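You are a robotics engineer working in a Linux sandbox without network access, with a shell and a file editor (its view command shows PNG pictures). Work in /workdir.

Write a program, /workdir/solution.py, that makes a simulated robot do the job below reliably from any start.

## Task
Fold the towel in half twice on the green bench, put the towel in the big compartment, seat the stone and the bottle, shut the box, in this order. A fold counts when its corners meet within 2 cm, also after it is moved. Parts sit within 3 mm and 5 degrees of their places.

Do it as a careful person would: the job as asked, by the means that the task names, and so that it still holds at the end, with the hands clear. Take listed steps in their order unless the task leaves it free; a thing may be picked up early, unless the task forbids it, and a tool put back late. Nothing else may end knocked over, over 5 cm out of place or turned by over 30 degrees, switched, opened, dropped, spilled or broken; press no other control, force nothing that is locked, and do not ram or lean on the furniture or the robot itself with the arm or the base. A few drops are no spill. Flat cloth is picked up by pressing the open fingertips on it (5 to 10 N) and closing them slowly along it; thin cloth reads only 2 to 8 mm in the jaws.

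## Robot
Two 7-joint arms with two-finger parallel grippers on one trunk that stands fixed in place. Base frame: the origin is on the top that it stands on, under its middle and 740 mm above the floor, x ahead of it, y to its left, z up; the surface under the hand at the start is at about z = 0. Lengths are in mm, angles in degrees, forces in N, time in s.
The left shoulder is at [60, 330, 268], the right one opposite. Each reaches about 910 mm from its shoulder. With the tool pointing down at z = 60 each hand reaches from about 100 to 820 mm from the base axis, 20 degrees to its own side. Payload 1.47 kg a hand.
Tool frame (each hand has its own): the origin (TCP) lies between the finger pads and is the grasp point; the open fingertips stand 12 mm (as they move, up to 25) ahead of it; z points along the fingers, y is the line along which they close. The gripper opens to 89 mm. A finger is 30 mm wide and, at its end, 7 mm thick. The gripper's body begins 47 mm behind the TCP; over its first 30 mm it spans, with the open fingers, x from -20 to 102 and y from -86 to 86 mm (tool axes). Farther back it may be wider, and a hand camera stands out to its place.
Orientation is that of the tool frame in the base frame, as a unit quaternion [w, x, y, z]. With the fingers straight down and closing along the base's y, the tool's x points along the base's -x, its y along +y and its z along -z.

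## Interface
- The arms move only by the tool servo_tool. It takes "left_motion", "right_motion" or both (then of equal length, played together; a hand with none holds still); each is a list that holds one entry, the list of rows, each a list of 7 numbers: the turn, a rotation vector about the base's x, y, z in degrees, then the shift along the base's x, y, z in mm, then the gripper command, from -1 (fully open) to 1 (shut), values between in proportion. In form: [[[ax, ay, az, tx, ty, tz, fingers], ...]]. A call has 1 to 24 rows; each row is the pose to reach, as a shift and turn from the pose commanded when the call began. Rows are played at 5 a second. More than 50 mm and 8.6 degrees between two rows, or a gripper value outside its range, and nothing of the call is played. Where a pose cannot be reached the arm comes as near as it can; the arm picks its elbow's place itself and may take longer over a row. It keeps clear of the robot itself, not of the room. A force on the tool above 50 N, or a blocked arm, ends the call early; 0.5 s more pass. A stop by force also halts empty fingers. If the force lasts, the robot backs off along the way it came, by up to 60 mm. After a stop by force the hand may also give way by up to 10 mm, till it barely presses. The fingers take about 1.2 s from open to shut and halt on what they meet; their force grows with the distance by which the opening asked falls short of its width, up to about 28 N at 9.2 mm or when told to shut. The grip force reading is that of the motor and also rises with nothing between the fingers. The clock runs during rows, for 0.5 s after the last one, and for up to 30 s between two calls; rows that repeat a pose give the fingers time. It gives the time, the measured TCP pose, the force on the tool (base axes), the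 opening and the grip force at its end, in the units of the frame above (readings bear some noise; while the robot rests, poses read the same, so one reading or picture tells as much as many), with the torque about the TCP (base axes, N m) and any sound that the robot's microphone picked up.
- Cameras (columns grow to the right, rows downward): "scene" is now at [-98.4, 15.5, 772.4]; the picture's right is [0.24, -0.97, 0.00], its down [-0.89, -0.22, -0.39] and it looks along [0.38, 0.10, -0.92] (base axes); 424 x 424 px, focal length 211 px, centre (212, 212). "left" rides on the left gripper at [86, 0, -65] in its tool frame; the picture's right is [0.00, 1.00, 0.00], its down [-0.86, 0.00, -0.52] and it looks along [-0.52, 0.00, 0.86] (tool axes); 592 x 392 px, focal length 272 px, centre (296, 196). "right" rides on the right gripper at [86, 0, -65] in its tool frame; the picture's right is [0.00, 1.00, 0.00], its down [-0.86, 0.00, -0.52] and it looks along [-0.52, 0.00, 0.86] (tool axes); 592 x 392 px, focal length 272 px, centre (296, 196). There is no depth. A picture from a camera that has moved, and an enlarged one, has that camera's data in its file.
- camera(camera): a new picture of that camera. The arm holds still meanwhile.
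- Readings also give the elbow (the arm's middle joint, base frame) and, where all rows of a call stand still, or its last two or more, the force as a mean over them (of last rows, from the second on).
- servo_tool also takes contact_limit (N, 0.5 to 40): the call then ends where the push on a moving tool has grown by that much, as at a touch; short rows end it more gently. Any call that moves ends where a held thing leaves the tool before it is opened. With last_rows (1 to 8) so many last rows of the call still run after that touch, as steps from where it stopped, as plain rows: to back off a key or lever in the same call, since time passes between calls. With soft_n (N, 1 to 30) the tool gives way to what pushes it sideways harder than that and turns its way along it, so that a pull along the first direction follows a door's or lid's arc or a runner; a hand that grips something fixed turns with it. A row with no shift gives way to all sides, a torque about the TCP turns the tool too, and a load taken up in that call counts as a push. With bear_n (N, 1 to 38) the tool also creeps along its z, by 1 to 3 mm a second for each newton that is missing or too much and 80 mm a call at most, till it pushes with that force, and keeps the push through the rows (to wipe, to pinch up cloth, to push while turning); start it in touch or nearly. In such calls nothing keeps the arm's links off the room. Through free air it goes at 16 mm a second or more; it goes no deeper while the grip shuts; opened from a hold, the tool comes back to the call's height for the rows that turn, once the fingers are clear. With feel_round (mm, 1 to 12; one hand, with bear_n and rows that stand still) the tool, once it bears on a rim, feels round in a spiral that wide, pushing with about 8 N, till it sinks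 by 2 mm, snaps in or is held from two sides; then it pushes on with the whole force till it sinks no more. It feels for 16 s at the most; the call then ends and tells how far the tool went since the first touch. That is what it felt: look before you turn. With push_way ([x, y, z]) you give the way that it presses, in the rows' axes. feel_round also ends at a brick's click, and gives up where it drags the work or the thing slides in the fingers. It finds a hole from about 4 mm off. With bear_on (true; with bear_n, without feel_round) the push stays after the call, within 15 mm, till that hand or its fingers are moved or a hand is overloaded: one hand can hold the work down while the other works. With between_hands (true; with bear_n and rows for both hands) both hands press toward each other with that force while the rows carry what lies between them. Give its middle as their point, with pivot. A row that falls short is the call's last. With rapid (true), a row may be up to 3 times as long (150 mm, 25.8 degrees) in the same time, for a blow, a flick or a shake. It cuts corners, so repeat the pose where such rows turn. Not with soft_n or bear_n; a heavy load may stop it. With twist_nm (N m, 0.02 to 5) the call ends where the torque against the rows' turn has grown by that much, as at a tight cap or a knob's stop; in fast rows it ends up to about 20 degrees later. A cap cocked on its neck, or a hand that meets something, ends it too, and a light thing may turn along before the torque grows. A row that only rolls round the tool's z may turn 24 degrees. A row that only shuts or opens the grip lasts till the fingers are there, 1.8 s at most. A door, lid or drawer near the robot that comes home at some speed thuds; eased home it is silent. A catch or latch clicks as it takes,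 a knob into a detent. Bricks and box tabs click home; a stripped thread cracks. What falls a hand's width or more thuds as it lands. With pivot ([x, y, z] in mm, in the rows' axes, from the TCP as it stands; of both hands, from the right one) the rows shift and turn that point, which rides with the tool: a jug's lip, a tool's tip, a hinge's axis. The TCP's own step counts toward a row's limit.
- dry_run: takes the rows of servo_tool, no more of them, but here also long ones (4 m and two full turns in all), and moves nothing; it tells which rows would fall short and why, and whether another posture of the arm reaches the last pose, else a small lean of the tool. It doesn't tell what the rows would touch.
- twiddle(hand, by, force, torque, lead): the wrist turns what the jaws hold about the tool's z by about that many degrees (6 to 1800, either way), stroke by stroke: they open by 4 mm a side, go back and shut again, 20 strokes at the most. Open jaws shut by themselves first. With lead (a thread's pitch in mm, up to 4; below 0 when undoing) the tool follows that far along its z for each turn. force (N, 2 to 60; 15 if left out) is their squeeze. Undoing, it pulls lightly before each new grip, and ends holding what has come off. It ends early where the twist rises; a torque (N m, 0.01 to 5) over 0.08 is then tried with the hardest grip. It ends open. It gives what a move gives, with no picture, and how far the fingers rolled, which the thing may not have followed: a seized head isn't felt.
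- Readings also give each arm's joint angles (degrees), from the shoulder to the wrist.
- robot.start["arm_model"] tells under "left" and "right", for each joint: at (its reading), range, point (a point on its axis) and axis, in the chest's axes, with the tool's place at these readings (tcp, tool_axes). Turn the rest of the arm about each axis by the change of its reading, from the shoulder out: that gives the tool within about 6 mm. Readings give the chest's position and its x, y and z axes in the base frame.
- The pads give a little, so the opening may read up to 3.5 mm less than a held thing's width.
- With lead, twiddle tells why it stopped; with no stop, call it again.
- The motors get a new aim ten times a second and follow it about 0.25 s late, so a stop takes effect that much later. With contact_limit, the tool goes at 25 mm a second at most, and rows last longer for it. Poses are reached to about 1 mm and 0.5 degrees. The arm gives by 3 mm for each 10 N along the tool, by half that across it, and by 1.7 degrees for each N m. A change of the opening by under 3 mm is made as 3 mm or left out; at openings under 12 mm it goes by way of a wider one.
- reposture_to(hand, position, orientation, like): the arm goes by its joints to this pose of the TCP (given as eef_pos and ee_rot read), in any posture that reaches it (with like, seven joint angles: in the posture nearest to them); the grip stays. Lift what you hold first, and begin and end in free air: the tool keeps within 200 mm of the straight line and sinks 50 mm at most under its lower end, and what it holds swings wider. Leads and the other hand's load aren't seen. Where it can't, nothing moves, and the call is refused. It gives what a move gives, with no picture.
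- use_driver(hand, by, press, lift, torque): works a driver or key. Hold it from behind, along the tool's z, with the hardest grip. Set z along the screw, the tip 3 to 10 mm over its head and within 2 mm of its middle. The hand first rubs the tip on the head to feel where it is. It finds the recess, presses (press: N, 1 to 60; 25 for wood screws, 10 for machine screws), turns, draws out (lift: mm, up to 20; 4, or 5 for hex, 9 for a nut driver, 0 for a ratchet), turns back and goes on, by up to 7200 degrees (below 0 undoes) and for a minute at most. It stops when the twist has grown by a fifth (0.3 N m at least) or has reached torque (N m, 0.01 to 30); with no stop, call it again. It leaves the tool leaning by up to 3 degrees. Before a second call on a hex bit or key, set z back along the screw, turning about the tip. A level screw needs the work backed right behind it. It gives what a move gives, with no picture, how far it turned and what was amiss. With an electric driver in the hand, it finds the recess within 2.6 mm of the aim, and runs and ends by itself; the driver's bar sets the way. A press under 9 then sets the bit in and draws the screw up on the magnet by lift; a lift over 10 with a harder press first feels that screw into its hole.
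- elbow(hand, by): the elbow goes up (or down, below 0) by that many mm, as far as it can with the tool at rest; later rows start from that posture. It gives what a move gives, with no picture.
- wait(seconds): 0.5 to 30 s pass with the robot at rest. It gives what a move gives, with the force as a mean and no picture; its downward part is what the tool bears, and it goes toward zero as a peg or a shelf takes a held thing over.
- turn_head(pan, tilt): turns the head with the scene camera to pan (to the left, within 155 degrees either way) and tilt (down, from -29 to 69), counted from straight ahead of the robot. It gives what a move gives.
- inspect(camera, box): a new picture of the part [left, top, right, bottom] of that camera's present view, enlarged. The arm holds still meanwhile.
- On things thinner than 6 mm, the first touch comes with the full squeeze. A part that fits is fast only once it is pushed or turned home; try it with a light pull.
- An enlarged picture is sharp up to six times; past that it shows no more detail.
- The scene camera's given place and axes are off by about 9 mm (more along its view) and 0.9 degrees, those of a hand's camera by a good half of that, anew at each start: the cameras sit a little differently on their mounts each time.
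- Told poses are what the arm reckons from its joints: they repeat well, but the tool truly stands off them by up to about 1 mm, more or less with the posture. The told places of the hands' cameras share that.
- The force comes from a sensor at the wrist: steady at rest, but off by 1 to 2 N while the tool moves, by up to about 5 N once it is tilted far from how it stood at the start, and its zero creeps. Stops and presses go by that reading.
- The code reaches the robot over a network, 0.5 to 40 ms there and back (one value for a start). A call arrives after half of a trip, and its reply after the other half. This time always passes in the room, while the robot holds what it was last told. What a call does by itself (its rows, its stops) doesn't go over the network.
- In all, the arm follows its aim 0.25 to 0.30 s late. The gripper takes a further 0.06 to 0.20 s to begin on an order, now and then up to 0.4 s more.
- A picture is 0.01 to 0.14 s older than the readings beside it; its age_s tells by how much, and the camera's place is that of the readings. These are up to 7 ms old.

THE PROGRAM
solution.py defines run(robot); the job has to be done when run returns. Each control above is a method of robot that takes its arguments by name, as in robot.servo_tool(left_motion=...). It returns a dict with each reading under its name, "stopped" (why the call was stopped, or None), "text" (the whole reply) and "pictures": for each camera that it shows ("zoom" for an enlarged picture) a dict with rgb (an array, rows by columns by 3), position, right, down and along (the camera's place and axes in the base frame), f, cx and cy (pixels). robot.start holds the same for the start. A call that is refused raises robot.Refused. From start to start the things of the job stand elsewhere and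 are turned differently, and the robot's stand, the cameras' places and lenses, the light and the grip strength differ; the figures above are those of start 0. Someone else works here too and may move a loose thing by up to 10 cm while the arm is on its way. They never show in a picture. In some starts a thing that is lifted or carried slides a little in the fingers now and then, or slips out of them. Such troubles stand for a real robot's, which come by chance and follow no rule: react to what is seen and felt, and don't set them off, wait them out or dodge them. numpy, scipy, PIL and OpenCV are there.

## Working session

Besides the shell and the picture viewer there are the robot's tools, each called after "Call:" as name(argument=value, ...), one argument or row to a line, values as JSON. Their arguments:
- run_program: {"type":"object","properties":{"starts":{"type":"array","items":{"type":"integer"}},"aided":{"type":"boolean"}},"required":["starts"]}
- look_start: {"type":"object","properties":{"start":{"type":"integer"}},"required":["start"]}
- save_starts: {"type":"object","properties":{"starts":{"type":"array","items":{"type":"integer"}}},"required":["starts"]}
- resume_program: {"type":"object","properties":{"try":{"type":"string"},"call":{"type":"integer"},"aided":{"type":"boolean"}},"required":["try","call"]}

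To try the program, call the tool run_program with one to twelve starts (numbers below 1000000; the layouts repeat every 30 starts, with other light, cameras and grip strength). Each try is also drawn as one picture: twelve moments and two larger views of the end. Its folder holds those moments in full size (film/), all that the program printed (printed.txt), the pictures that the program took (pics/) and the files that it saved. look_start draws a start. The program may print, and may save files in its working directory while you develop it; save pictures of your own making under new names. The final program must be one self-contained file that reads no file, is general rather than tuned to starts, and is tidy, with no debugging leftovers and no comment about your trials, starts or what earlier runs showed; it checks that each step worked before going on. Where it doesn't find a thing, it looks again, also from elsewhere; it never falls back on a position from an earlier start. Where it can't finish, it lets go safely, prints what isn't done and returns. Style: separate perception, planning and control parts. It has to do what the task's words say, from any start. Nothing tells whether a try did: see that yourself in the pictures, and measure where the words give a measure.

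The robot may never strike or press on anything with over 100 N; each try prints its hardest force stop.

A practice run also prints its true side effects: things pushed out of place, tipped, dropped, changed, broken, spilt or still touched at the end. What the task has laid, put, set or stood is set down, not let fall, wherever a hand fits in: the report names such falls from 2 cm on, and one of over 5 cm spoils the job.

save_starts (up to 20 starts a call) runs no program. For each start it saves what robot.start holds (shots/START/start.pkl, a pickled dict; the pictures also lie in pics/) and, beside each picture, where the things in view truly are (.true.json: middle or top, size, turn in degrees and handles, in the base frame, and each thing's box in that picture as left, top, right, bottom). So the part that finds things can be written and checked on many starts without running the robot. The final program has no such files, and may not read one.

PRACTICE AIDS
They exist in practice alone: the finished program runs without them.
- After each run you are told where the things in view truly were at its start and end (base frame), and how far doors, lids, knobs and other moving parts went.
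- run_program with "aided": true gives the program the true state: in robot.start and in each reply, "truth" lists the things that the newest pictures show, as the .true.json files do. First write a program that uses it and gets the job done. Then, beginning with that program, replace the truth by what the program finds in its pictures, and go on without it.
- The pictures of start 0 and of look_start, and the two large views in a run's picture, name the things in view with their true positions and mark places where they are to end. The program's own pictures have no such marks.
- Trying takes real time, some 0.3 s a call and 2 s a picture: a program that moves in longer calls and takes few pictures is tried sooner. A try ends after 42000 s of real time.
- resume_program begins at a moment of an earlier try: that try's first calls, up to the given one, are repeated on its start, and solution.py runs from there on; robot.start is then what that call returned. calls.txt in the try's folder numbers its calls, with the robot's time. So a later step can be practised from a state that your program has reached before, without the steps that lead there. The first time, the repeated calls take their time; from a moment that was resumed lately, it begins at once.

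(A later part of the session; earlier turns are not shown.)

```bash
cd /workdir && cat src/e_arm.py src/f_route.py
```

```text
# ======================================================================================
# Planning: the arms and the room
# ======================================================================================

JOINT_SIGNS = {"left": np.array([-1, 1, -1, 1, -1, 1, -1]), "right": np.ones(7)}
JOINT_LOW = np.array([-175, -116, -175, -3, -175, -95, -175])
JOINT_HIGH = np.array([175, 118, 175, 181, 175, 178, 175])
LINKS = np.array([[0, 0, 0], [0, 0, 0], [52.5, 0, 293], [-77.5, 0, 342.5], [0, 0, 0], [-76, 0, 97], [0, 0, 150]])
# Spheres round the links: joint, place in that joint's axes, radius.
ARM_SPHERES = [(1, (0, 55, 0), 55), (1, (0, -55, 0), 55), (1, (0, 0, 100), 80), (1, (0, 0, 200), 58),
               (2, (52, 50, 293), 50), (2, (52, -50, 293), 50), (2, (15, 0, 260), 58),
               (3, (-77, 0, 60), 58), (3, (-77, 0, 150), 48), (3, (-77, 0, 240), 55),
               (5, (0, 35, 0), 44), (5, (0, -35, 0), 44), (5, (-76, 0, 0), 42), (5, (-76, 0, 60), 42),
               (6, (0, 14, 30), 40), (6, (0, -14, 30), 40), (6, (0, 25, 76), 29), (6, (0, -25, 76), 29),
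               (6, (-86, 0, 85), 22), (6, (42, 0, 53), 22), (6, (0, 0, 125), 20), (6, (0, 0, 158), 17)]
SPHERE_JOINTS = np.array([sphere[0] for sphere in ARM_SPHERES])
SPHERE_PLACES = np.array([sphere[1] for sphere in ARM_SPHERES], float)
SPHERE_RADII = np.array([sphere[2] for sphere in ARM_SPHERES], float)
WRIST_SPHERES = slice(9, 16)
# The fixed parts of the robot, as upright or leaning rods: foot, head, radius.
POSTS = [((60, 330, 0), (60, 330, 268), 50), ((60, -330, 0), (60, -330, 268), 50),
         ((0, 0, 0), (0, 0, 30), 46), ((0, 0, 60), (-162, 0, 730), 24)]


def gripper_points(opening):
    """Points on the skin of the fingers, their linkage, the gripper's body and its camera, in tool axes."""
    tip, half = tip_length(opening), opening / 2
    side = [(14, half + 6, tip), (15, half + 12.5, tip - 10), (15, half + 12.5, tip - 28), (15, half + 15, tip - 45),
            (12, half + 30, tip - 54), (12, 50 + 0.4 * opening, -38), (26, 50, -47), (26, 0, -47)]
    points = [(x * sx, y * sy, z) for x, y, z in side for sx in (-1, 0, 1) for sy in (-1, 1)]
    points += [(x, y, -49) for x in (70, 102) for y in (-16, 16)]
    return np.stack([np.stack(np.broadcast_arrays(*point, tip)[:3], -1) for point in points], -2)


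def arm_chain(hand, joints):
    """Origins and axes of the seven joints, and the tool's pose, for any array of postures."""
    joints = np.asarray(joints, float)
    origin, frame = np.broadcast_to(SHOULDER[hand], joints.shape[:-1] + (3,)), np.eye(3)
    origins, frames = [], []
    for index in range(7):
        frame = frame @ turn(2 - index % 2, joints[..., index])
        origins.append(origin)
        frames.append(frame)
        origin = origin + frame @ LINKS[index]
    return np.stack(origins, -2), np.stack(frames, -3), Pose(origin, frame * [-1, -1, 1])


def arm_spheres(hand, joints):
    origins, frames, _ = arm_chain(hand, joints)
    return origins[..., SPHERE_JOINTS, :] + (frames[..., SPHERE_JOINTS, :, :] @ SPHERE_PLACES[..., None])[..., 0]


def upright_posture(hand, pose):
    """Joint angles with the elbow straight up for any array of poses; NaN where the arm is too short."""
    point = np.asarray(pose.point, float)
    ahead = np.broadcast_to(pose.axes[..., 2], point.shape)
    flange = point - 247.0 * ahead - SHOULDER[hand]
    upper, lower = norm(LINKS[2]), norm(LINKS[3])
    forearm = outward = unit(flange * [1, 1, 0])
    with np.errstate(invalid="ignore"):
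        for last in [False] * 13 + [True]:
            offset = unit(forearm - ahead * (forearm * ahead).sum(-1, keepdims=True))
            wrist = flange - offset * np.where((offset * outward).sum(-1, keepdims=True) > -0.3, 76.0, -76.0)
            span = norm(wrist)
            cosines = np.stack([(upper ** 2 + span ** 2 - lower ** 2) / (2 * upper * span),
                                (lower ** 2 + span ** 2 - upper ** 2) / (2 * lower * span)])
            bends = np.degrees(np.arccos(cosines if last else cosines.clip(-1, 1)))
            slope = np.degrees(np.arctan2(norm(wrist[..., :2]), wrist[..., 2]))
            swing, lift, reach = heading(wrist), slope - bends[0] - 10.16, slope + bends[1] + 12.75
            frame = turn(2, swing) @ turn(1, reach)
            forearm = frame[..., 2]
        rest = np.swapaxes(frame, -1, -2) @ (pose.axes * [-1, -1, 1])
        bent = np.sign((offset * (flange - wrist)).sum(-1, keepdims=True))
        joints = np.stack([swing, lift, 0 * swing, reach - lift, heading(bent * rest[..., 2]),
                           bent[..., 0] * np.degrees(np.arccos(rest[..., 2, 2].clip(-1, 1))),
                           heading(bent * rest[..., 2, :] * [-1, 1, 1])], -1)
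        return np.where(norm(arm_chain(hand, joints)[2].point - point)[..., None] < 1.0, joints, np.nan)


def follow(hand, joints, poses):
    """The postures that the arm goes through along rows: it moves its joints as little as it can."""
    joints, postures = np.array(joints, float), []
    for pose in poses:
        for _ in range(3):
            origins, frames, tool = arm_chain(hand, joints)
            axes = np.array([frames[index][:, 2 - index % 2] for index in range(7)])
            jacobian = np.vstack([np.cross(axes, tool.point - origins).T / 1000, axes.T])
            error = np.r_[(pose.point - tool.point) / 1000, np.radians(turn_vector(pose.axes @ tool.axes.T))]
            step = jacobian.T @ np.linalg.solve(jacobian @ jacobian.T + 1e-5 * np.eye(6), error)
            joints = joints + np.degrees(step.clip(-0.3, 0.3))
        reached = norm(arm_chain(hand, joints)[2].point - pose.point) < 3.0
        postures.append(joints if reached else joints * np.nan)
    return np.array(postures)


def joint_slack(joints):
    return np.nan_to_num(np.minimum(joints - JOINT_LOW, JOINT_HIGH - joints).min(-1), nan=-90.0)


def arms_gap(joints):
    left, right = (arm_spheres(hand, joints[hand]) for hand in HANDS)
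    squares = (left ** 2).sum(-1)[..., None] + (right ** 2).sum(-1)[..., None, :] - 2 * left @ np.swapaxes(right, -1, -2)
    gaps = np.sqrt(np.abs(squares)) - (SPHERE_RADII[:, None] + SPHERE_RADII)
    return np.nan_to_num(gaps.min((-1, -2)), nan=-99.0)


def room_gap(hand, joints, walls):
    """Least distance of the arm from the walls (point, inward normal) and from the robot's fixed parts."""
    spheres = arm_spheres(hand, joints)
    gaps = [((spheres[..., :2] - point) @ normal - SPHERE_RADII).min(-1) for point, normal in walls]
    for foot, head, radius in POSTS:
        rod = np.subtract(head, foot)
        own = norm(np.subtract(head, SHOULDER[hand])) < 1
        chosen = SPHERE_JOINTS >= 5 if own else SPHERE_JOINTS >= 0
        offsets = spheres[..., chosen, :] - foot
        along = (offsets @ rod / (rod @ rod)).clip(0, 1)[..., None]
        gaps.append((norm(offsets - along * rod) - radius - SPHERE_RADII[chosen]).min(-1))
    return np.nan_to_num(np.min(gaps, axis=0), nan=-99.0)


def reach_slack(joints):
    """How much farther the arm could stretch."""
    return np.nan_to_num(649.0 * (1 - np.cos(np.radians(joints[..., 3] - 22.9) / 2)) - 3.0, nan=-99.0)


def things_gap(pose, local_points, prisms):
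    """Least distance from the prisms of points that ride with the tool."""
    points = pose.point[..., None, :] + local_points @ np.swapaxes(pose.axes, -1, -2)
    gap = np.full(points.shape[:-2], 999.0)
    for prism in prisms:
        gap = np.minimum(gap, np.maximum(prism.distance(points), points[..., 2] - prism.height).min(-1))
    return np.nan_to_num(gap, nan=-99.0)


def straight(start, goal, step=45.0, count=None):
    """Poses on the straight way from `start` (left out) to `goal`."""
    shift, twist = goal.point - start.point, turn_vector(goal.axes @ start.axes.T)
    count = count or int(max(1, np.ceil(norm(shift) / step), np.ceil(norm(twist) / 8.0)))
    return [Pose(start.point + shift * part, turn_matrix(twist * part) @ start.axes)
            for part in np.arange(1, count + 1) / count]


def stack(poses):
    return Pose(np.array([pose.point for pose in poses]), np.array([pose.axes for pose in poses]))


@dataclass
class Room:
    """What the arms have to keep clear of: walls as (point, inward normal), named prisms, refused (hand, joints)."""
    bench: Rect
    walls: list
    prisms: dict
    refused: list = field(default_factory=list)

    def without(self, *names):
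        return replace(self, prisms={name: prism for name, prism in self.prisms.items() if name not in names})

    def with_open_box(self):
        """The same room with the four walls of the box in place of its whole body."""
        box = self.prisms["box"]
        length, width = box.size
        sides = [((end * (length - BOX_WALL) / 2, 0), (BOX_WALL, width)) for end in (-1, 1)]
        sides += [((0, end * (width - BOX_WALL) / 2), (length, BOX_WALL)) for end in (-1, 1)]
        walls = {index: Rect(box.outward(middle), box.yaw, size, box.height) for index, (middle, size) in enumerate(sides)}
        return replace(self, prisms={**self.without("box").prisms, **walls})

    def clearance(self, points):
        """How far points on the bench lie from its edge and from all that stands on it."""
        return np.min([-self.bench.distance(points)] + [prism.distance(points) for prism in [*self.prisms.values(), *FEET]], 0)


def posture_gap(hand, joints, room, other_joints, opening=FULL_OPENING, load=None):
    """Least distance of a travelling arm from everything; `load` has points of a held thing, in tool axes."""
    tool = arm_chain(hand, joints)[2]
    prisms = [*room.prisms.values(), *FEET, disc((0, 0), 2000.0, HULLS["box"][:, 2].max())]
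    gaps = [room_gap(hand, joints, room.walls), things_gap(tool, gripper_points(opening), prisms),
            arms_gap({hand: joints, other(hand): other_joints})]
    if load is not None:
        walls = [Rect(point - 500 * normal, heading(normal), (1000, 4000), 2000.0) for point, normal in room.walls]
        gaps.append(things_gap(tool, load, prisms + walls + [disc((-30, 0), 50, 500)]))
        points = tool.point[..., None, :] + load[::2] @ np.swapaxes(tool.axes, -1, -2)
        for arm, posture, last in ((hand, joints, 3), (other(hand), other_joints, 6)):
            distances = norm(points[..., None, :] - arm_spheres(arm, posture)[..., None, SPHERE_JOINTS <= last, :])
            gaps.append((distances - SPHERE_RADII[SPHERE_JOINTS <= last]).min((-1, -2)))
    return np.min(gaps, axis=0)


def posture_margin(hand, joints, room, opening=FULL_OPENING):
    """How far a posture is from those that the robot cannot or will not take beside the resting other arm."""
    spheres = arm_spheres(hand, joints)[..., WRIST_SPHERES, :]
    margins = [3 * (joint_slack(joints) - 3), reach_slack(joints), room_gap(hand, joints, room.walls) - 13,
               things_gap(arm_chain(hand, joints)[2], gripper_points(opening), FEET[2:4]) - 21,
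               arms_gap({hand: joints, other(hand): resting_posture(other(hand))}) - 32, 3 * (joints[..., 5] - 6)]
    for prism in [*room.prisms.values(), disc((0, 0), 2000.0)]:
        gaps = np.maximum(prism.distance(spheres), spheres[..., 2] - prism.height) - SPHERE_RADII[WRIST_SPHERES]
        margins.append(3 * gaps.min(-1))
    margins += [3 * (np.abs(joints - posture).max(-1) - 12) for arm, posture in room.refused if arm == hand]
    return np.nan_to_num(np.min(margins, axis=0), nan=-99.0)


def tucked_posture(hand, swing, radius, height, wrist):
    point = at_height(SHOULDER[hand][:2] + radius * direction(swing), height)
    joints = upright_posture(hand, Pose(point, tool_axes(swing + 180)))
    joints[[0, 6]] = swing, wrist
    return joints


def leg_is_plain(hand, postures):
    """Whether the tool stays so near its straight line that the arm takes this leg as it is."""
    points = arm_chain(hand, postures)[2].point
    line = points[-1] - points[0]
    along = ((points - points[0]) @ line / max(line @ line, 1.0)).clip(0, 1)[:, None]
    sag = min(points[0, 2], points[-1, 2]) - points[:, 2].min()
    return norm(points - points[0] - along * line).max() < 160.0 and sag < 35.0


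def find_route(hand, start, goal, gap_of, room):
    """Postures to pass on the way to `goal` so that `gap_of` stays wide, or None."""
    wanted = min(35.0, gap_of(start) - 3.0, gap_of(goal) - 3.0)
    routes = [[]]
    for parts in ([0.5], [0.0], [1.0], [0.0, 1.0], [0.25, 0.75], [0.0, 0.5, 1.0], [0.0, 0.33, 0.67, 1.0]):
        for radius, height in itertools.product((430, 340, 260, 210), (180, 300, 420)):
            between = [start + (goal - start) * part for part in parts]
            routes.append([tucked_posture(hand, joints[0], radius, height, joints[6]) for joints in between])
    routes = [[start, *route, goal] for route in routes]
    best, best_gap = None, min(8.0, wanted)
    for route in sorted(routes, key=lambda route: (np.abs(np.diff(route, axis=0)).max(1) + 35).sum()):
        legs = [np.linspace(a, b, int(np.abs(b - a)[:6].max() / 3 + abs(b[6] - a[6]) / 12) + 3)
                for a, b in zip(route, route[1:])]
        gap = gap_of(np.concatenate(legs)).min()
        if gap > best_gap - 1e-6 and all(leg_is_plain(hand, leg) for leg in legs) and all(
                posture_margin(hand, posture, room) > 0 for posture in route[1:-1]):
            best, best_gap = route[1:], gap
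            if gap >= wanted:
                break
    return best


def resting_posture(hand):
    side = 1 if hand == "left" else -1
    return tucked_posture(hand, side * 55.0, 320.0, 260.0, 0.0)
```

```bash
cd /workdir && cat src/i_parts.py src/g_parts.py
```

```text
class Packer:
    """Handles the stone, the bottle and the lid."""

    def __init__(self, place):
        self.place, self.arms, self.eyes = place, place.arms, place.eyes
        self.hand = self.name = self.hold = self.width = self.first_fit = None

    @property
    def held(self):
        return Thing(self.name, self.arms.pose(self.hand).then(self.hold))

    @property
    def holding(self):
        return self.name is not None and -4.0 < self.arms.width(self.hand) - self.width < 3.0

    def _check_grip(self):
        if not self.holding:
            raise Trouble(f"the {self.name} is not in the fingers")

    def _approach(self, name, plan):
        """Takes a hand over a thing till a look from there bears out where it is. Returns the carry."""
        place = self.place
        for _ in range(4):
            before = place.things[name]
            carry = plan(before)
            if carry is None:
                raise Trouble(f"no hand gets at the {name}")
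            place.rest(other(carry.hand))
            place.rise(carry.hand)
            self.arms.grip({carry.hand: min(carry.width + FINGER_ROOM, FULL_OPENING)})
            place.travel(carry.hand, before.pose.then(carry.grip).shifted(HOVER[name] * UP))
            if before.floor > 0:
                return carry
            if not place.recognise(self.eyes.look(carry.hand), before):
                place.measure(name)
            elif norm(place.things[name].centre - before.centre) < 8 and (
                    abs(wrap(place.things[name].yaw - before.yaw)) < 8 or name == "bottle" and before.upright):
                if name == "bottle" and before.upright:
                    place.things[name].pose.axes = before.pose.axes
                return carry
        raise Trouble(f"the {name} is not seen clearly from above")

    def _take(self, name, plan):
        """Takes a thing as `plan(thing)` says and brings it over its goal, which is returned."""
        arms, carry = self.arms, self._approach(name, plan)
        hand, thing = carry.hand, self.place.things[name]
        arms.settle(hand, thing.pose.then(carry.grip).shifted(42.0 * UP))
        arms.shift(hand, -42.0 * UP, step=6.0, contact_limit=6.0)
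        if arms.pose(hand).point[2] - thing.pose.then(carry.grip).point[2] > 8.0:
            raise Trouble(f"the fingers met something beside the {name}")
        self.hand, self.name, self.width = hand, name, carry.width
        self.hold = carry.grip.inverse()
        arms.grip({hand: 0.0})
        self.hold.point[[0, 2]] = arms.pose(hand).inward(thing.pose.point)[[0, 2]]
        self._check_grip()
        self.first_fit = fit_held(self.eyes.look(hand), arms.pose(hand), self.held)
        arms.shift(hand, HOVER[name] * UP, step=20.0)
        self._check_grip()
        self.place.travel(hand, carry.goal.then(carry.grip).shifted(HOVER[name] * UP), self.held)
        return carry.goal

    def _look_at_hold(self):
        """Takes into account how the thing has slid in the fingers. Returns the picture."""
        self._check_grip()
        view, tool = self.eyes.look(self.hand), self.arms.pose(self.hand)
        slide = fit_held(view, tool, self.held, self.first_fit) - self.first_fit
        across_view = np.cross(slide[:3], unit(tool.inward(view.pose.point) - self.hold.point))
        if norm(across_view) > 0.7 or norm(slide[:3]) > 3.0 or norm(slide[3:]) > (0.6 if self.name == "lid" else 2.5):
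            note("SLID", slide)
            self.hold = slid(self.hold, slide)
        return view

    def _height_over(self, goal):
        self._check_grip()
        return self.held.pose.point[2] - goal.point[2]

    def _poise(self, goal, height):
        self.arms.settle(self.hand, goal.then(self.hold.inverse()).shifted(height * UP))

    def _lower(self, goal, beyond=6.0):
        """Brings the thing straight down towards `goal` till it touches."""
        self.arms.shift(self.hand, -(self._height_over(goal) + beyond) * UP, step=3.0, contact_limit=4.0)

    def _aim_at_pocket(self, goal):
        """Looks at the box from where the hand is. Returns the goal, moved as the box is seen to lie, or None."""
        known, view = self.place.things["box"], self._look_at_hold()
        box = known if self.name == "lid" else fit_pocket(view, known, self.held)
        if box is None:
            return None
        note("box again", box.centre - known.centre, box.yaw - known.yaw)
        self.place.things["box"] = box
        return box.pose.then(known.pose.inverse().then(goal))

    def _press_home(self, goal):
        """Feels for the seat if the thing bears on its rim, and presses it all the way down."""
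        arms, hand = self.arms, self.hand
        rim = (HULLS["box"][:, 2].max() if self.name == "lid" else INSERT_TOP) - goal.point[2]
        for pushes_left in (2, 1, 0):
            height = self._height_over(goal)
            note("high", height, arms.force(hand), self.held.pose.point - goal.point)
            if height < (1.0 if pushes_left else 2.5):
                return
            if height > rim + 2.5 or not pushes_left:
                raise Trouble(f"the {self.name} does not go into its place")
            way = {"feel_round": 4.0} if height > rim - 3.0 and pushes_left == 2 else {"soft_n": 1.5}
            arms.play({hand: [arms.aim[hand]] * 8}, bear_n=10.0, push_way=[0.0, 0.0, -1.0], **way)

    def _let_go(self):
        arms, hand, thing = self.arms, self.hand, self.held
        rest = standing if thing.upright or thing.name != "bottle" else lying
        self.place.things[self.name] = Thing(self.name, rest(thing.centre, thing.yaw, max(thing.floor, 0.0) * self.holding))
        self.name = None
        arms.grip({hand: min(arms.width(hand) + 9.0, FULL_OPENING)})
        arms.shift(hand, np.clip(190.0 - arms.aim[hand].point[2], 1.0, HOVER[thing.name]) * UP, step=30.0)

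    def _set_down(self, goal):
        self._look_at_hold()
        self._poise(goal, 36.0)
        self._lower(goal, 15.0)
        self._let_go()

    def free_hand(self):
        """After a mishap: sets down on a free spot what is still held, or else notes where it was lost."""
        place, arms, hand = self.place, self.arms, self.hand
        for _ in range(3):
            if not self.holding:
                break
            try:
                arms.shift(hand, max(HOVER[self.name] + 10 - self.held.floor, 1.0) * UP, step=20.0)
                grip = self.hold.inverse()
                carries = (best_goal(self.name, hand, grip, self.width, goals, costs, place.room)
                           for goals, costs in handy_poses(self.held, place.things["box"], place.room))
                goal = next((carry.goal for carry in carries if carry), place.things[self.name].pose)
                place.travel(hand, goal.then(grip).shifted(HOVER[self.name] * UP), self.held)
                self._set_down(goal)
            except Trouble:
                continue
        if self.holding:
            self._lower(standing(self.held.centre, 0.0))
        if self.name:
            self._let_go()

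    def _sits(self, name):
        """Whether a look from above shows the thing in its seat."""
        box = self.place.things["box"]
        seat = Thing(name, seat_poses(name, box)[0])
        view = self.place.look_at(at_height(box.centre, 40.0))
        if name == "lid":
            lid, support = fit_thing([view], "shut box", (*box.centre, box.yaw))
            return support > 0.8 and looks_right(view, Thing(name, lid.pose.at(seat.floor)))
        if self.place.recognise(view, box):
            seat = Thing(name, seat_poses(name, self.place.things["box"])[0])
        top = HULLS[name][HULLS[name][:, 2] == HULLS[name][:, 2].max()]
        shares = [share_of(view, "stone" if name == "stone" else "towel", seat.pose.outward(top * [part, part, 1])) for part in (0.3, 0.6)]
        return min(shares) > 0.7

    def put_aside(self, name, plan):
        """Moves a thing to the spot that `plan(thing)` finds for it."""
        try:
            self._set_down(self._take(name, plan))
        finally:
            self.free_hand()

    def seat(self, name):
        """One try at taking a thing from where it lies into its place in the box."""
        place = self.place

        def to_seat(thing):
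            return plan_seating(thing, place.things["box"], place.room)

        for _ in range(3):
            if to_seat(place.measure(name)):
                break
            self.put_aside(name, lambda thing: plan_relay(thing, place.things["box"], place.room))
        place.measure("box")
        try:
            goal = self._aim_at_pocket(self._take(name, to_seat))
            if goal is None:
                raise Trouble("the box is not where it was")
            self._poise(goal, 36.0)
            goal = self._aim_at_pocket(goal) or goal
            self._poise(goal, 20.0)
            self._lower(goal)
            self._press_home(goal)
            self._let_go()
        finally:
            self.free_hand()
        if not self._sits(name):
            raise Trouble(f"the {name} is not seen in its place")


# ======================================================================================
# Planning: looking, and moving the rigid things
# ======================================================================================

HOVER = {"stone": 90.0, "bottle": 90.0, "lid": 110.0}
FINGER_ROOM = 26.0


def looking_posture(hand, target, distance, room, joints, avoid=None):
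    """The posture nearest to `joints` in which the hand's camera looks at `target`, well away from the point `avoid`."""
    yaws, pitches = np.array(list(itertools.product(range(0, 360, 15), (22, 36, 8, -10)))).T
    axes = tool_axes(yaws, pitches)
    cameras = target - axes @ (distance * unit([-0.34, 0, 0.94]))
    postures = upright_posture(hand, Pose(cameras - axes @ [86.0, 0, -65.0], axes))
    margins = np.minimum(posture_gap(hand, postures, room, resting_posture(other(hand))) - 15, posture_margin(hand, postures, room) - 4)
    costs = (np.abs(postures - joints) @ [1, 1, 0, 1, 0.5, 0.5, 0.4]) + 6 * np.abs(pitches - 22)
    if avoid is not None:
        costs = costs + 15 * (0.45 * distance - norm(cameras - avoid)).clip(0)
    return postures[np.argmin(np.where(margins > 0, costs, np.inf))] if margins.max() > 0 else None


def grips_of(thing, seating):
    """The ways to hold a thing: poses of the tool in the thing's axes, the widths held and a cost for each."""
    if seating and (thing.floor > 0 or not thing.upright):
        ways = []
    elif not thing.upright:
        ways = [(yaw, pitch, 45 if yaw % 180 else 28) for yaw in range(0, 360, 90) for pitch in range(-60, 61, 15)]
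    elif thing.name != "stone":
        pitches = (0, 14, -14, 28, -28, 42, -42)[:5 if seating else 7]
        ways = itertools.product(range(0, 360, 15), pitches, [30 if thing.name == "lid" else 28])
    elif seating:
        ways = itertools.product((0, 180), (0, 8, -8, 16, -16), [25])
    else:
        ways = [(yaw, pitch, 75 if yaw % 180 else 25) for yaw in range(0, 360, 90) for pitch in range(-42, 43, 7)]
    yaws, pitches, widths = np.array(list(ways), float).reshape(-1, 3).T
    lowest = 17.0 if thing.name == "lid" else 14.0 if seating else 6.0
    tips = (lowest + 14.0 * np.abs(np.sin(np.radians(pitches))))[:, None] * UP
    axes = tool_axes(yaws, pitches)
    grips = Pose(tips - axes[..., 2] * tip_length(widths)[:, None], axes)
    if not thing.upright:
        body = np.outer(widths == 28, [1, 0, 0]) * (8 * axes[:, :1, 2] - 7)
        grips = lying(np.zeros(2), 0).inverse().then(grips.shifted(body))
    return grips, widths, np.abs(pitches) + 0.4 * (widths - 25)


def access(hand, tools, room, opening, hover):
    """How well the hand gets down to each of these poses; positive where it can."""
    opening = np.minimum(opening, FULL_OPENING)
    points = gripper_points(opening)
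    margins = [np.minimum(3 * things_gap(tools, points, [*room.prisms.values(), *FEET]), 40.0),
               40 * (things_gap(tools, points, [disc((0, 0), 2000.0)]) - 1.5), -400 * (tools.axes[..., 2, 2] + 0.4)]
    return np.min(margins + [posture_margin(hand, upright_posture(hand, tools.shifted(lift * UP)), room, opening)
                             for lift in (0.0, hover)], axis=0)


def seat_poses(name, box):
    """The poses in which a thing sits in its place; round and even things have several."""
    yaws = np.arange(0, 360, 15 if name == "bottle" else 180)
    return box.pose.then(Pose(np.tile(SEATS[name], (len(yaws), 1)), turn(2, yaws)))


@dataclass
class Carry:
    hand: str
    grip: Pose
    width: float
    goal: Pose
    worth: float


def best_goal(name, hand, grip, width, goals, goal_costs, room):
    """The carry to the best of `goals` for a thing that is held in a given way, or None."""
    setting = access(hand, goals.then(grip), room.without(name).with_open_box(), width + 8, HOVER[name])
    worth = np.where(setting > 0, 2 * np.minimum(setting, 15) - goal_costs, -np.inf)
    return Carry(hand, grip, width, goals[worth.argmax()], worth.max()) if setting.max() > 0 else None


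def plan_carry(thing, goals, goal_costs, room, seating=False):
    """The best hand and grip to take a thing to one of `goals`, or None."""
    grips, widths, costs = grips_of(thing, seating)
    beneath = [name for name, prism in room.prisms.items() if name != "box" and prism.distance(thing.centre) < 0]
    best = None
    for hand in HANDS if len(widths) else ():
        taking = access(hand, thing.pose.then(grips), room.without(thing.name, *beneath).with_open_box(),
                        widths + FINGER_ROOM, HOVER[thing.name])
        merits = taking - costs
        for index in sorted(np.flatnonzero(taking > 0), key=lambda index: -merits[index])[:4500 // len(goals.point)]:
            if best and best.worth >= merits[index] + 25 - np.min(goal_costs):
                break
            carry = best_goal(thing.name, hand, grips[index], widths[index], goals, goal_costs - merits[index], room)
            if carry and (best is None or carry.worth > best.worth):
                best = carry
    return best


def plan_seating(thing, box, room):
    return plan_carry(thing, seat_poses(thing.name, box), 0.0, room, seating=True)


def free_poses(thing, room, cost_of):
    """Batches of (poses, costs) of a thing on free parts of the bench, the cheapest first.

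    `cost_of` judges the points that the thing would cover. A bottle on its side may also stay so, at the last.
    """
    big = thing.name == "lid"
    yaws, spots = thing.yaw + np.arange(0, 360, 15 if big else 45), room.bench.lattice(20 if big else 35)
    spots, yaws = np.tile(spots, (len(yaws), 1)), np.repeat(yaws, len(spots))
    outline = Thing(thing.name, standing((0, 0), 0)).prism.lattice(50)
    points = spots[:, None] + outline @ np.swapaxes(turn(2, yaws)[:, :2, :2], 1, 2)
    clearance = room.without(thing.name).clearance(points).min(1)
    free = np.flatnonzero(clearance > (12 if big else 35))
    costs = np.full(len(spots), np.inf)
    costs[free] = cost_of(points[free]) - 0.3 * clearance[free].clip(max=40 if big else 80)
    order = np.argsort(costs)[:min(len(free), 1200 if thing.upright else 300)]
    for rest in [standing] + [lying] * (not thing.upright):
        for batch in np.array_split(order, len(order) // 150 + 1) if len(order) else ():
            yield rest(spots[batch], yaws[batch]), costs[batch]


def handy_poses(thing, box, room):
    """Free poses that both hands reach well, above all the one that is nearer to the box."""
    near, far = sorted((point[:2] for point in SHOULDER.values()), key=lambda point: norm(point - box.centre))

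    def cost_of(points):
        spots = points.mean(1)
        excess = [np.abs(norm(spots - near) - 430) - 110, np.abs(norm(spots - far) - 460) - 140, 200 - spots[:, 0]]
        return 0.2 * np.clip(excess, 0, None).sum(0)

    return free_poses(thing, room, cost_of)


def plan_relay(thing, box, room):
    """A carry to a spot on the bench, if possible one from which a hand can take the thing to its seat."""
    fallback = None
    for goals, costs in handy_poses(thing, box, room):
        carry = plan_carry(thing, goals, costs, room)
        if carry and plan_seating(Thing(thing.name, carry.goal), box, room):
            return carry
        fallback = fallback or carry
    return fallback
```

```bash
cd /workdir && ls runs | tail -60 | tr '\n' ' '; cut -c1-260 runs/039_start19/log.txt | head -50; cat dev/p1.py dev/fake.py
```

```text
037_start11 037_start13 037_start17 037_start19 037_start7 037_start8 038_start0 038_start1 038_start11 038_start14 038_start16 038_start17 038_start18 038_start2 038_start5 038_start7 038_start8 038_start9 039_start19 039_start4 040_start19 041_start19 042_start19 043_start19 044_start19 045_start19 046_start19 047_start19 048_start19 049_start19 050_start19 051_start19 052_start19 053_start19 054_start19 055_start19 056_start19 057_start19 058_start19 059_start19 060_start19 061_start19 062_start19 063_start19 064_start19 065_start19 066_start19 067_start19 068_start19 069_start19 070_start19 071_start19 072_start19 073_start19 074_start19 075_start19 076_start19 077_start19 078_start19 079_start19 [32 48s] bench Rect(centre=array([ 319.3, -167.7]), yaw=93.42907309532166, size=(1213.4820556640625, 706.5308227539062), height=0.0, rim=0.0) (array([ 671.9, -146.6]), array([-1. , -0.1])) (lid@[257.3 200.4   0. ] 175.8,stone@[ 40.5 210.2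   0. ] 169.7,bottle@[
[36 55s] TOWEL seen open 0.3 top 54.0 [[273, -173, 1], [237, -217, 13], [243, -240, 10], [372, -79, 1]] dist [24, 58, 74, 137, 193, 207]
[38 86s] plan_parking -> carry right to [ 496.4 -591.2    0. ] worth 93 cpu 0.7
[46 100s] INHAND bottle [-0.3 -0.  -0.5] yaw 0 tilt 0 w 27.7
[49 106s] INHAND bottle [-0.4  0.1 -0.2] yaw 0 tilt 0 w 27.7
[50 106s] STOP servo_tool stopped in row 3 (right hand): the held thing left the tool; the commanded pose is now the measured one
[50 107s] TROUBLE stopped in row 3 (right hand): the held thing left the tool; the commanded pose is now the measured one
[52 109s] _choose -> (.,((right,[ 32.6  -7.8   0.  147.    0.   40.7 106.3]))) cpu 39.3
[52 109s] COURSE Stroke(kind='spread', offsets=(0.0,), width=150.0, length=325.0) (Jaw(hand='right', side=1, lean=0.0),) 81.53 [[372.0, -130.0, -164.0]] [ 352. -264.  135.]
[59 127s] bitten [(2.5, 27.9)]
[71 158s] TOWEL seen open 0.46 top 45.0 [[230, -76, 1], [110, -39, 3], [271, -159, 1], [393, -259, 1]] dist [93, 126, 158, 201, 245, 358]
[71 158s] _choose -> (.,((right,[ 16.7 -18.6   0.  156.7   6.3  43.5  66.5]),(left,[-67.2  10.1  -0.  126.6   2.6  39.1 156.7]))) cpu 42.0
[71 158s] COURSE Stroke(kind='spread', offsets=(97.5, -47.5), width=295.0, length=325.0) (Jaw(hand='right', side=1, lean=4.565217391304348), Jaw(hand='left', side=-1, lean=4.565217391304348)) 67.93 [[354.0, -227.0, -144.0], [255.0, -120.0, -136.0]] [308.  22. 
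[82 216s] bitten [(2.9, 9.0), (2.5, 27.9)]
[84 222s] taut [array([-2. ,  0.2, -0.3]), array([ 2. , -0.6,  0. ])]
[85 222s] span 152.04
[86 224s] _course_for_span -> . cpu 0.3
[96 243s] TOWEL seen open 0.87 top 30.0 [[236, -7, 1], [185, -245, 3], [466, -251, 1], [444, 50, 1]] dist [216, 243, 281, 302, 335, 393]
[96 243s] _choose -> (.,((left,[-72.7  31.1  -0.   94.3   0.   54.6 121.5]),(right,[ 13.2   2.9   0.  132.    3.   60.9   7.7]))) cpu 10.5
[96 243s] COURSE Stroke(kind='halve', offsets=(102.5, -102.5), width=305.0, length=240.0) (Jaw(hand='left', side=1, lean=0.0), Jaw(hand='right', side=-1, lean=16.0)) 29.93 [[238.0, -239.0, 76.0], [412.0, -237.0, 94.0]] [ 242. -220.   60.]
[106 280s] bitten [(2.5, 10.2), (2.5, 9.5)]
[108 285s] taut [array([ 2.5, -1.8,  0.1]), array([-3.1,  1.6, -0.4])]
[109 286s] span 201.51
[109 286s] _course_for_span -> . cpu 0.0
[112 290s] resting [Corner(index=np.int64(833), point=array([ 108.3, -148.8]), inward=np.float64(17.033755865498957), merit=np.float64(0.9612143645317662)), Corner(index=np.int64(1), point=array([ 362.7, -300.2]), inward=np.float64(98.10443703804772), merit=np
[121 304s] TOWEL seen open 0.5 top 19.0 [[109, -146, 2], [106, -157, 1], [349, -317, 8], [354, -312, 1]] dist [10, 11, 291, 292, 295, 296]
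[121 304s] folded? [2.4 5.1] 0.97
[121 304s] _choose -> (.,((right,[  5.8 -26.8   0.  165.6  16.3  34.5 117.2]),(left,[-50.   36.1  -0.   87.1 -14.2  54.4 -97.6]))) cpu 0.9
[121 304s] COURSE Stroke(kind='quarter', offsets=(28.25, -59.75), width=152.5, length=240.0) (Jaw(hand='right', side=1, lean=12.0), Jaw(hand='left', side=-1, lean=12.0)) 12.97 [[364.0, -273.0, 146.0], [419.0, -204.0, 146.0]] [ 418. -286.  135.]
[130 328s] bitten [(3.2, 27.7), (3.2, 3.6)]
[134 336s] resting [Corner(index=np.int64(8), point=array([ 349. , -345.8]), inward=np.float64(108.36299034367508), merit=np.float64(0.14585439827791136)), Corner(index=np.int64(103), point=array([ 421.7, -287. ]), inward=np.float64(161.43973356859772), merit=
[143 355s] TOWEL seen open 0.28 top 24.0 [[342, -348, 1], [336, -333, 5], [372, -338, 19], [366, -331, 5]] dist [17, 17, 30, 30, 36, 39]
[143 355s] folded? [ 5.7 19.7] 0.96
[143 355s] _choose -> (.,((right,[  1.8 -23.1   0.  160.9   0.   42.2  -3.5]))) cpu 0.3
[143 355s] COURSE Stroke(kind='stow', offsets=(0.0,), width=152.5, length=240.0) (Jaw(hand='right', side=-1, lean=0.0),) 4.55 [[357.0, -321.0, 95.0]] [ 224.5 -575.9   46.6]
[150 368s] bitten [(3.6, 28.3)]
[158 384s] TOWEL stowed open 0.3 top 75.0 [[156, -624, 7], [201, -452, 15], [156, -641, 17], [173, -636, 14]] dist [18, 20, 22, 178, 186, 194]
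from views import *
from fake import room_of
from maps2 import base,P
import time
def draw_course(im,c,col):
    cv2.polylines(im,[P(np.array([placed(c.station,*p)[:2] for p in c.stroke.sheet.corners()]))],True,col,1) if c.stroke.kind!='stow' else 0
    for j,a,b in zip(c.stance,c.carry[0],c.lay[-1]): cv2.circle(im,P(b[:2]),2,col,-1 if j.hand=='left' else 1)
def name(c): return f"{c.stroke.kind}:{c.cost:.0f} "+','.join(f'{j.hand[0]}{j.side:+d}/{j.lean:.0f}' for j in c.stance)
if __name__=='__main__':
  ims=[]
  for s in map(int,sys.argv[1:]):
    room,th=room_of(s); im=base(s,room); t=things_of(s)['towel']; t0=time.time()
    pl=StrokePlanner(room,th['box']); pl.mind(room); C=np.array(t['centre'][:2])
    holds=[Hold(spreading(LEAST_SPAN,e),[placed(np.r_[C,a],-65,o) for o in (44,-44)]) for a in range(0,360,45) for e in (1,-1)]
    out=[]
    for col in ((255,0,0),(0,0,255),(200,0,200),(0,0,0)):
        c=next(pl.courses(holds),None)
        if c is None: out.append('NONE'); break
        out.append(name(c)+f' ({time.time()-t0:.0f}s)'); draw_course(im,c,col); holds=c.stroke.next_holds(c.station)
    print(s,' | '.join(out),flush=True); ims.append(im)
  save(ims,4)
from truth import *
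def room_of(s):
    th=things_of(s); b=rect_of(th['green bench']); u=left_of(direction(b.yaw)); u=u*np.sign(u[0])
    things={n:Thing(n,standing(th[k]['centre'],th[k]['yaw'])) for n,k in NAMES.items() if k in th}
    return Room(b,[(b.centre+u*325,-u)] if b.centre[0]>235 else [(b.centre-u*325,u)],{n:t.prism for n,t in things.items()}),things
```

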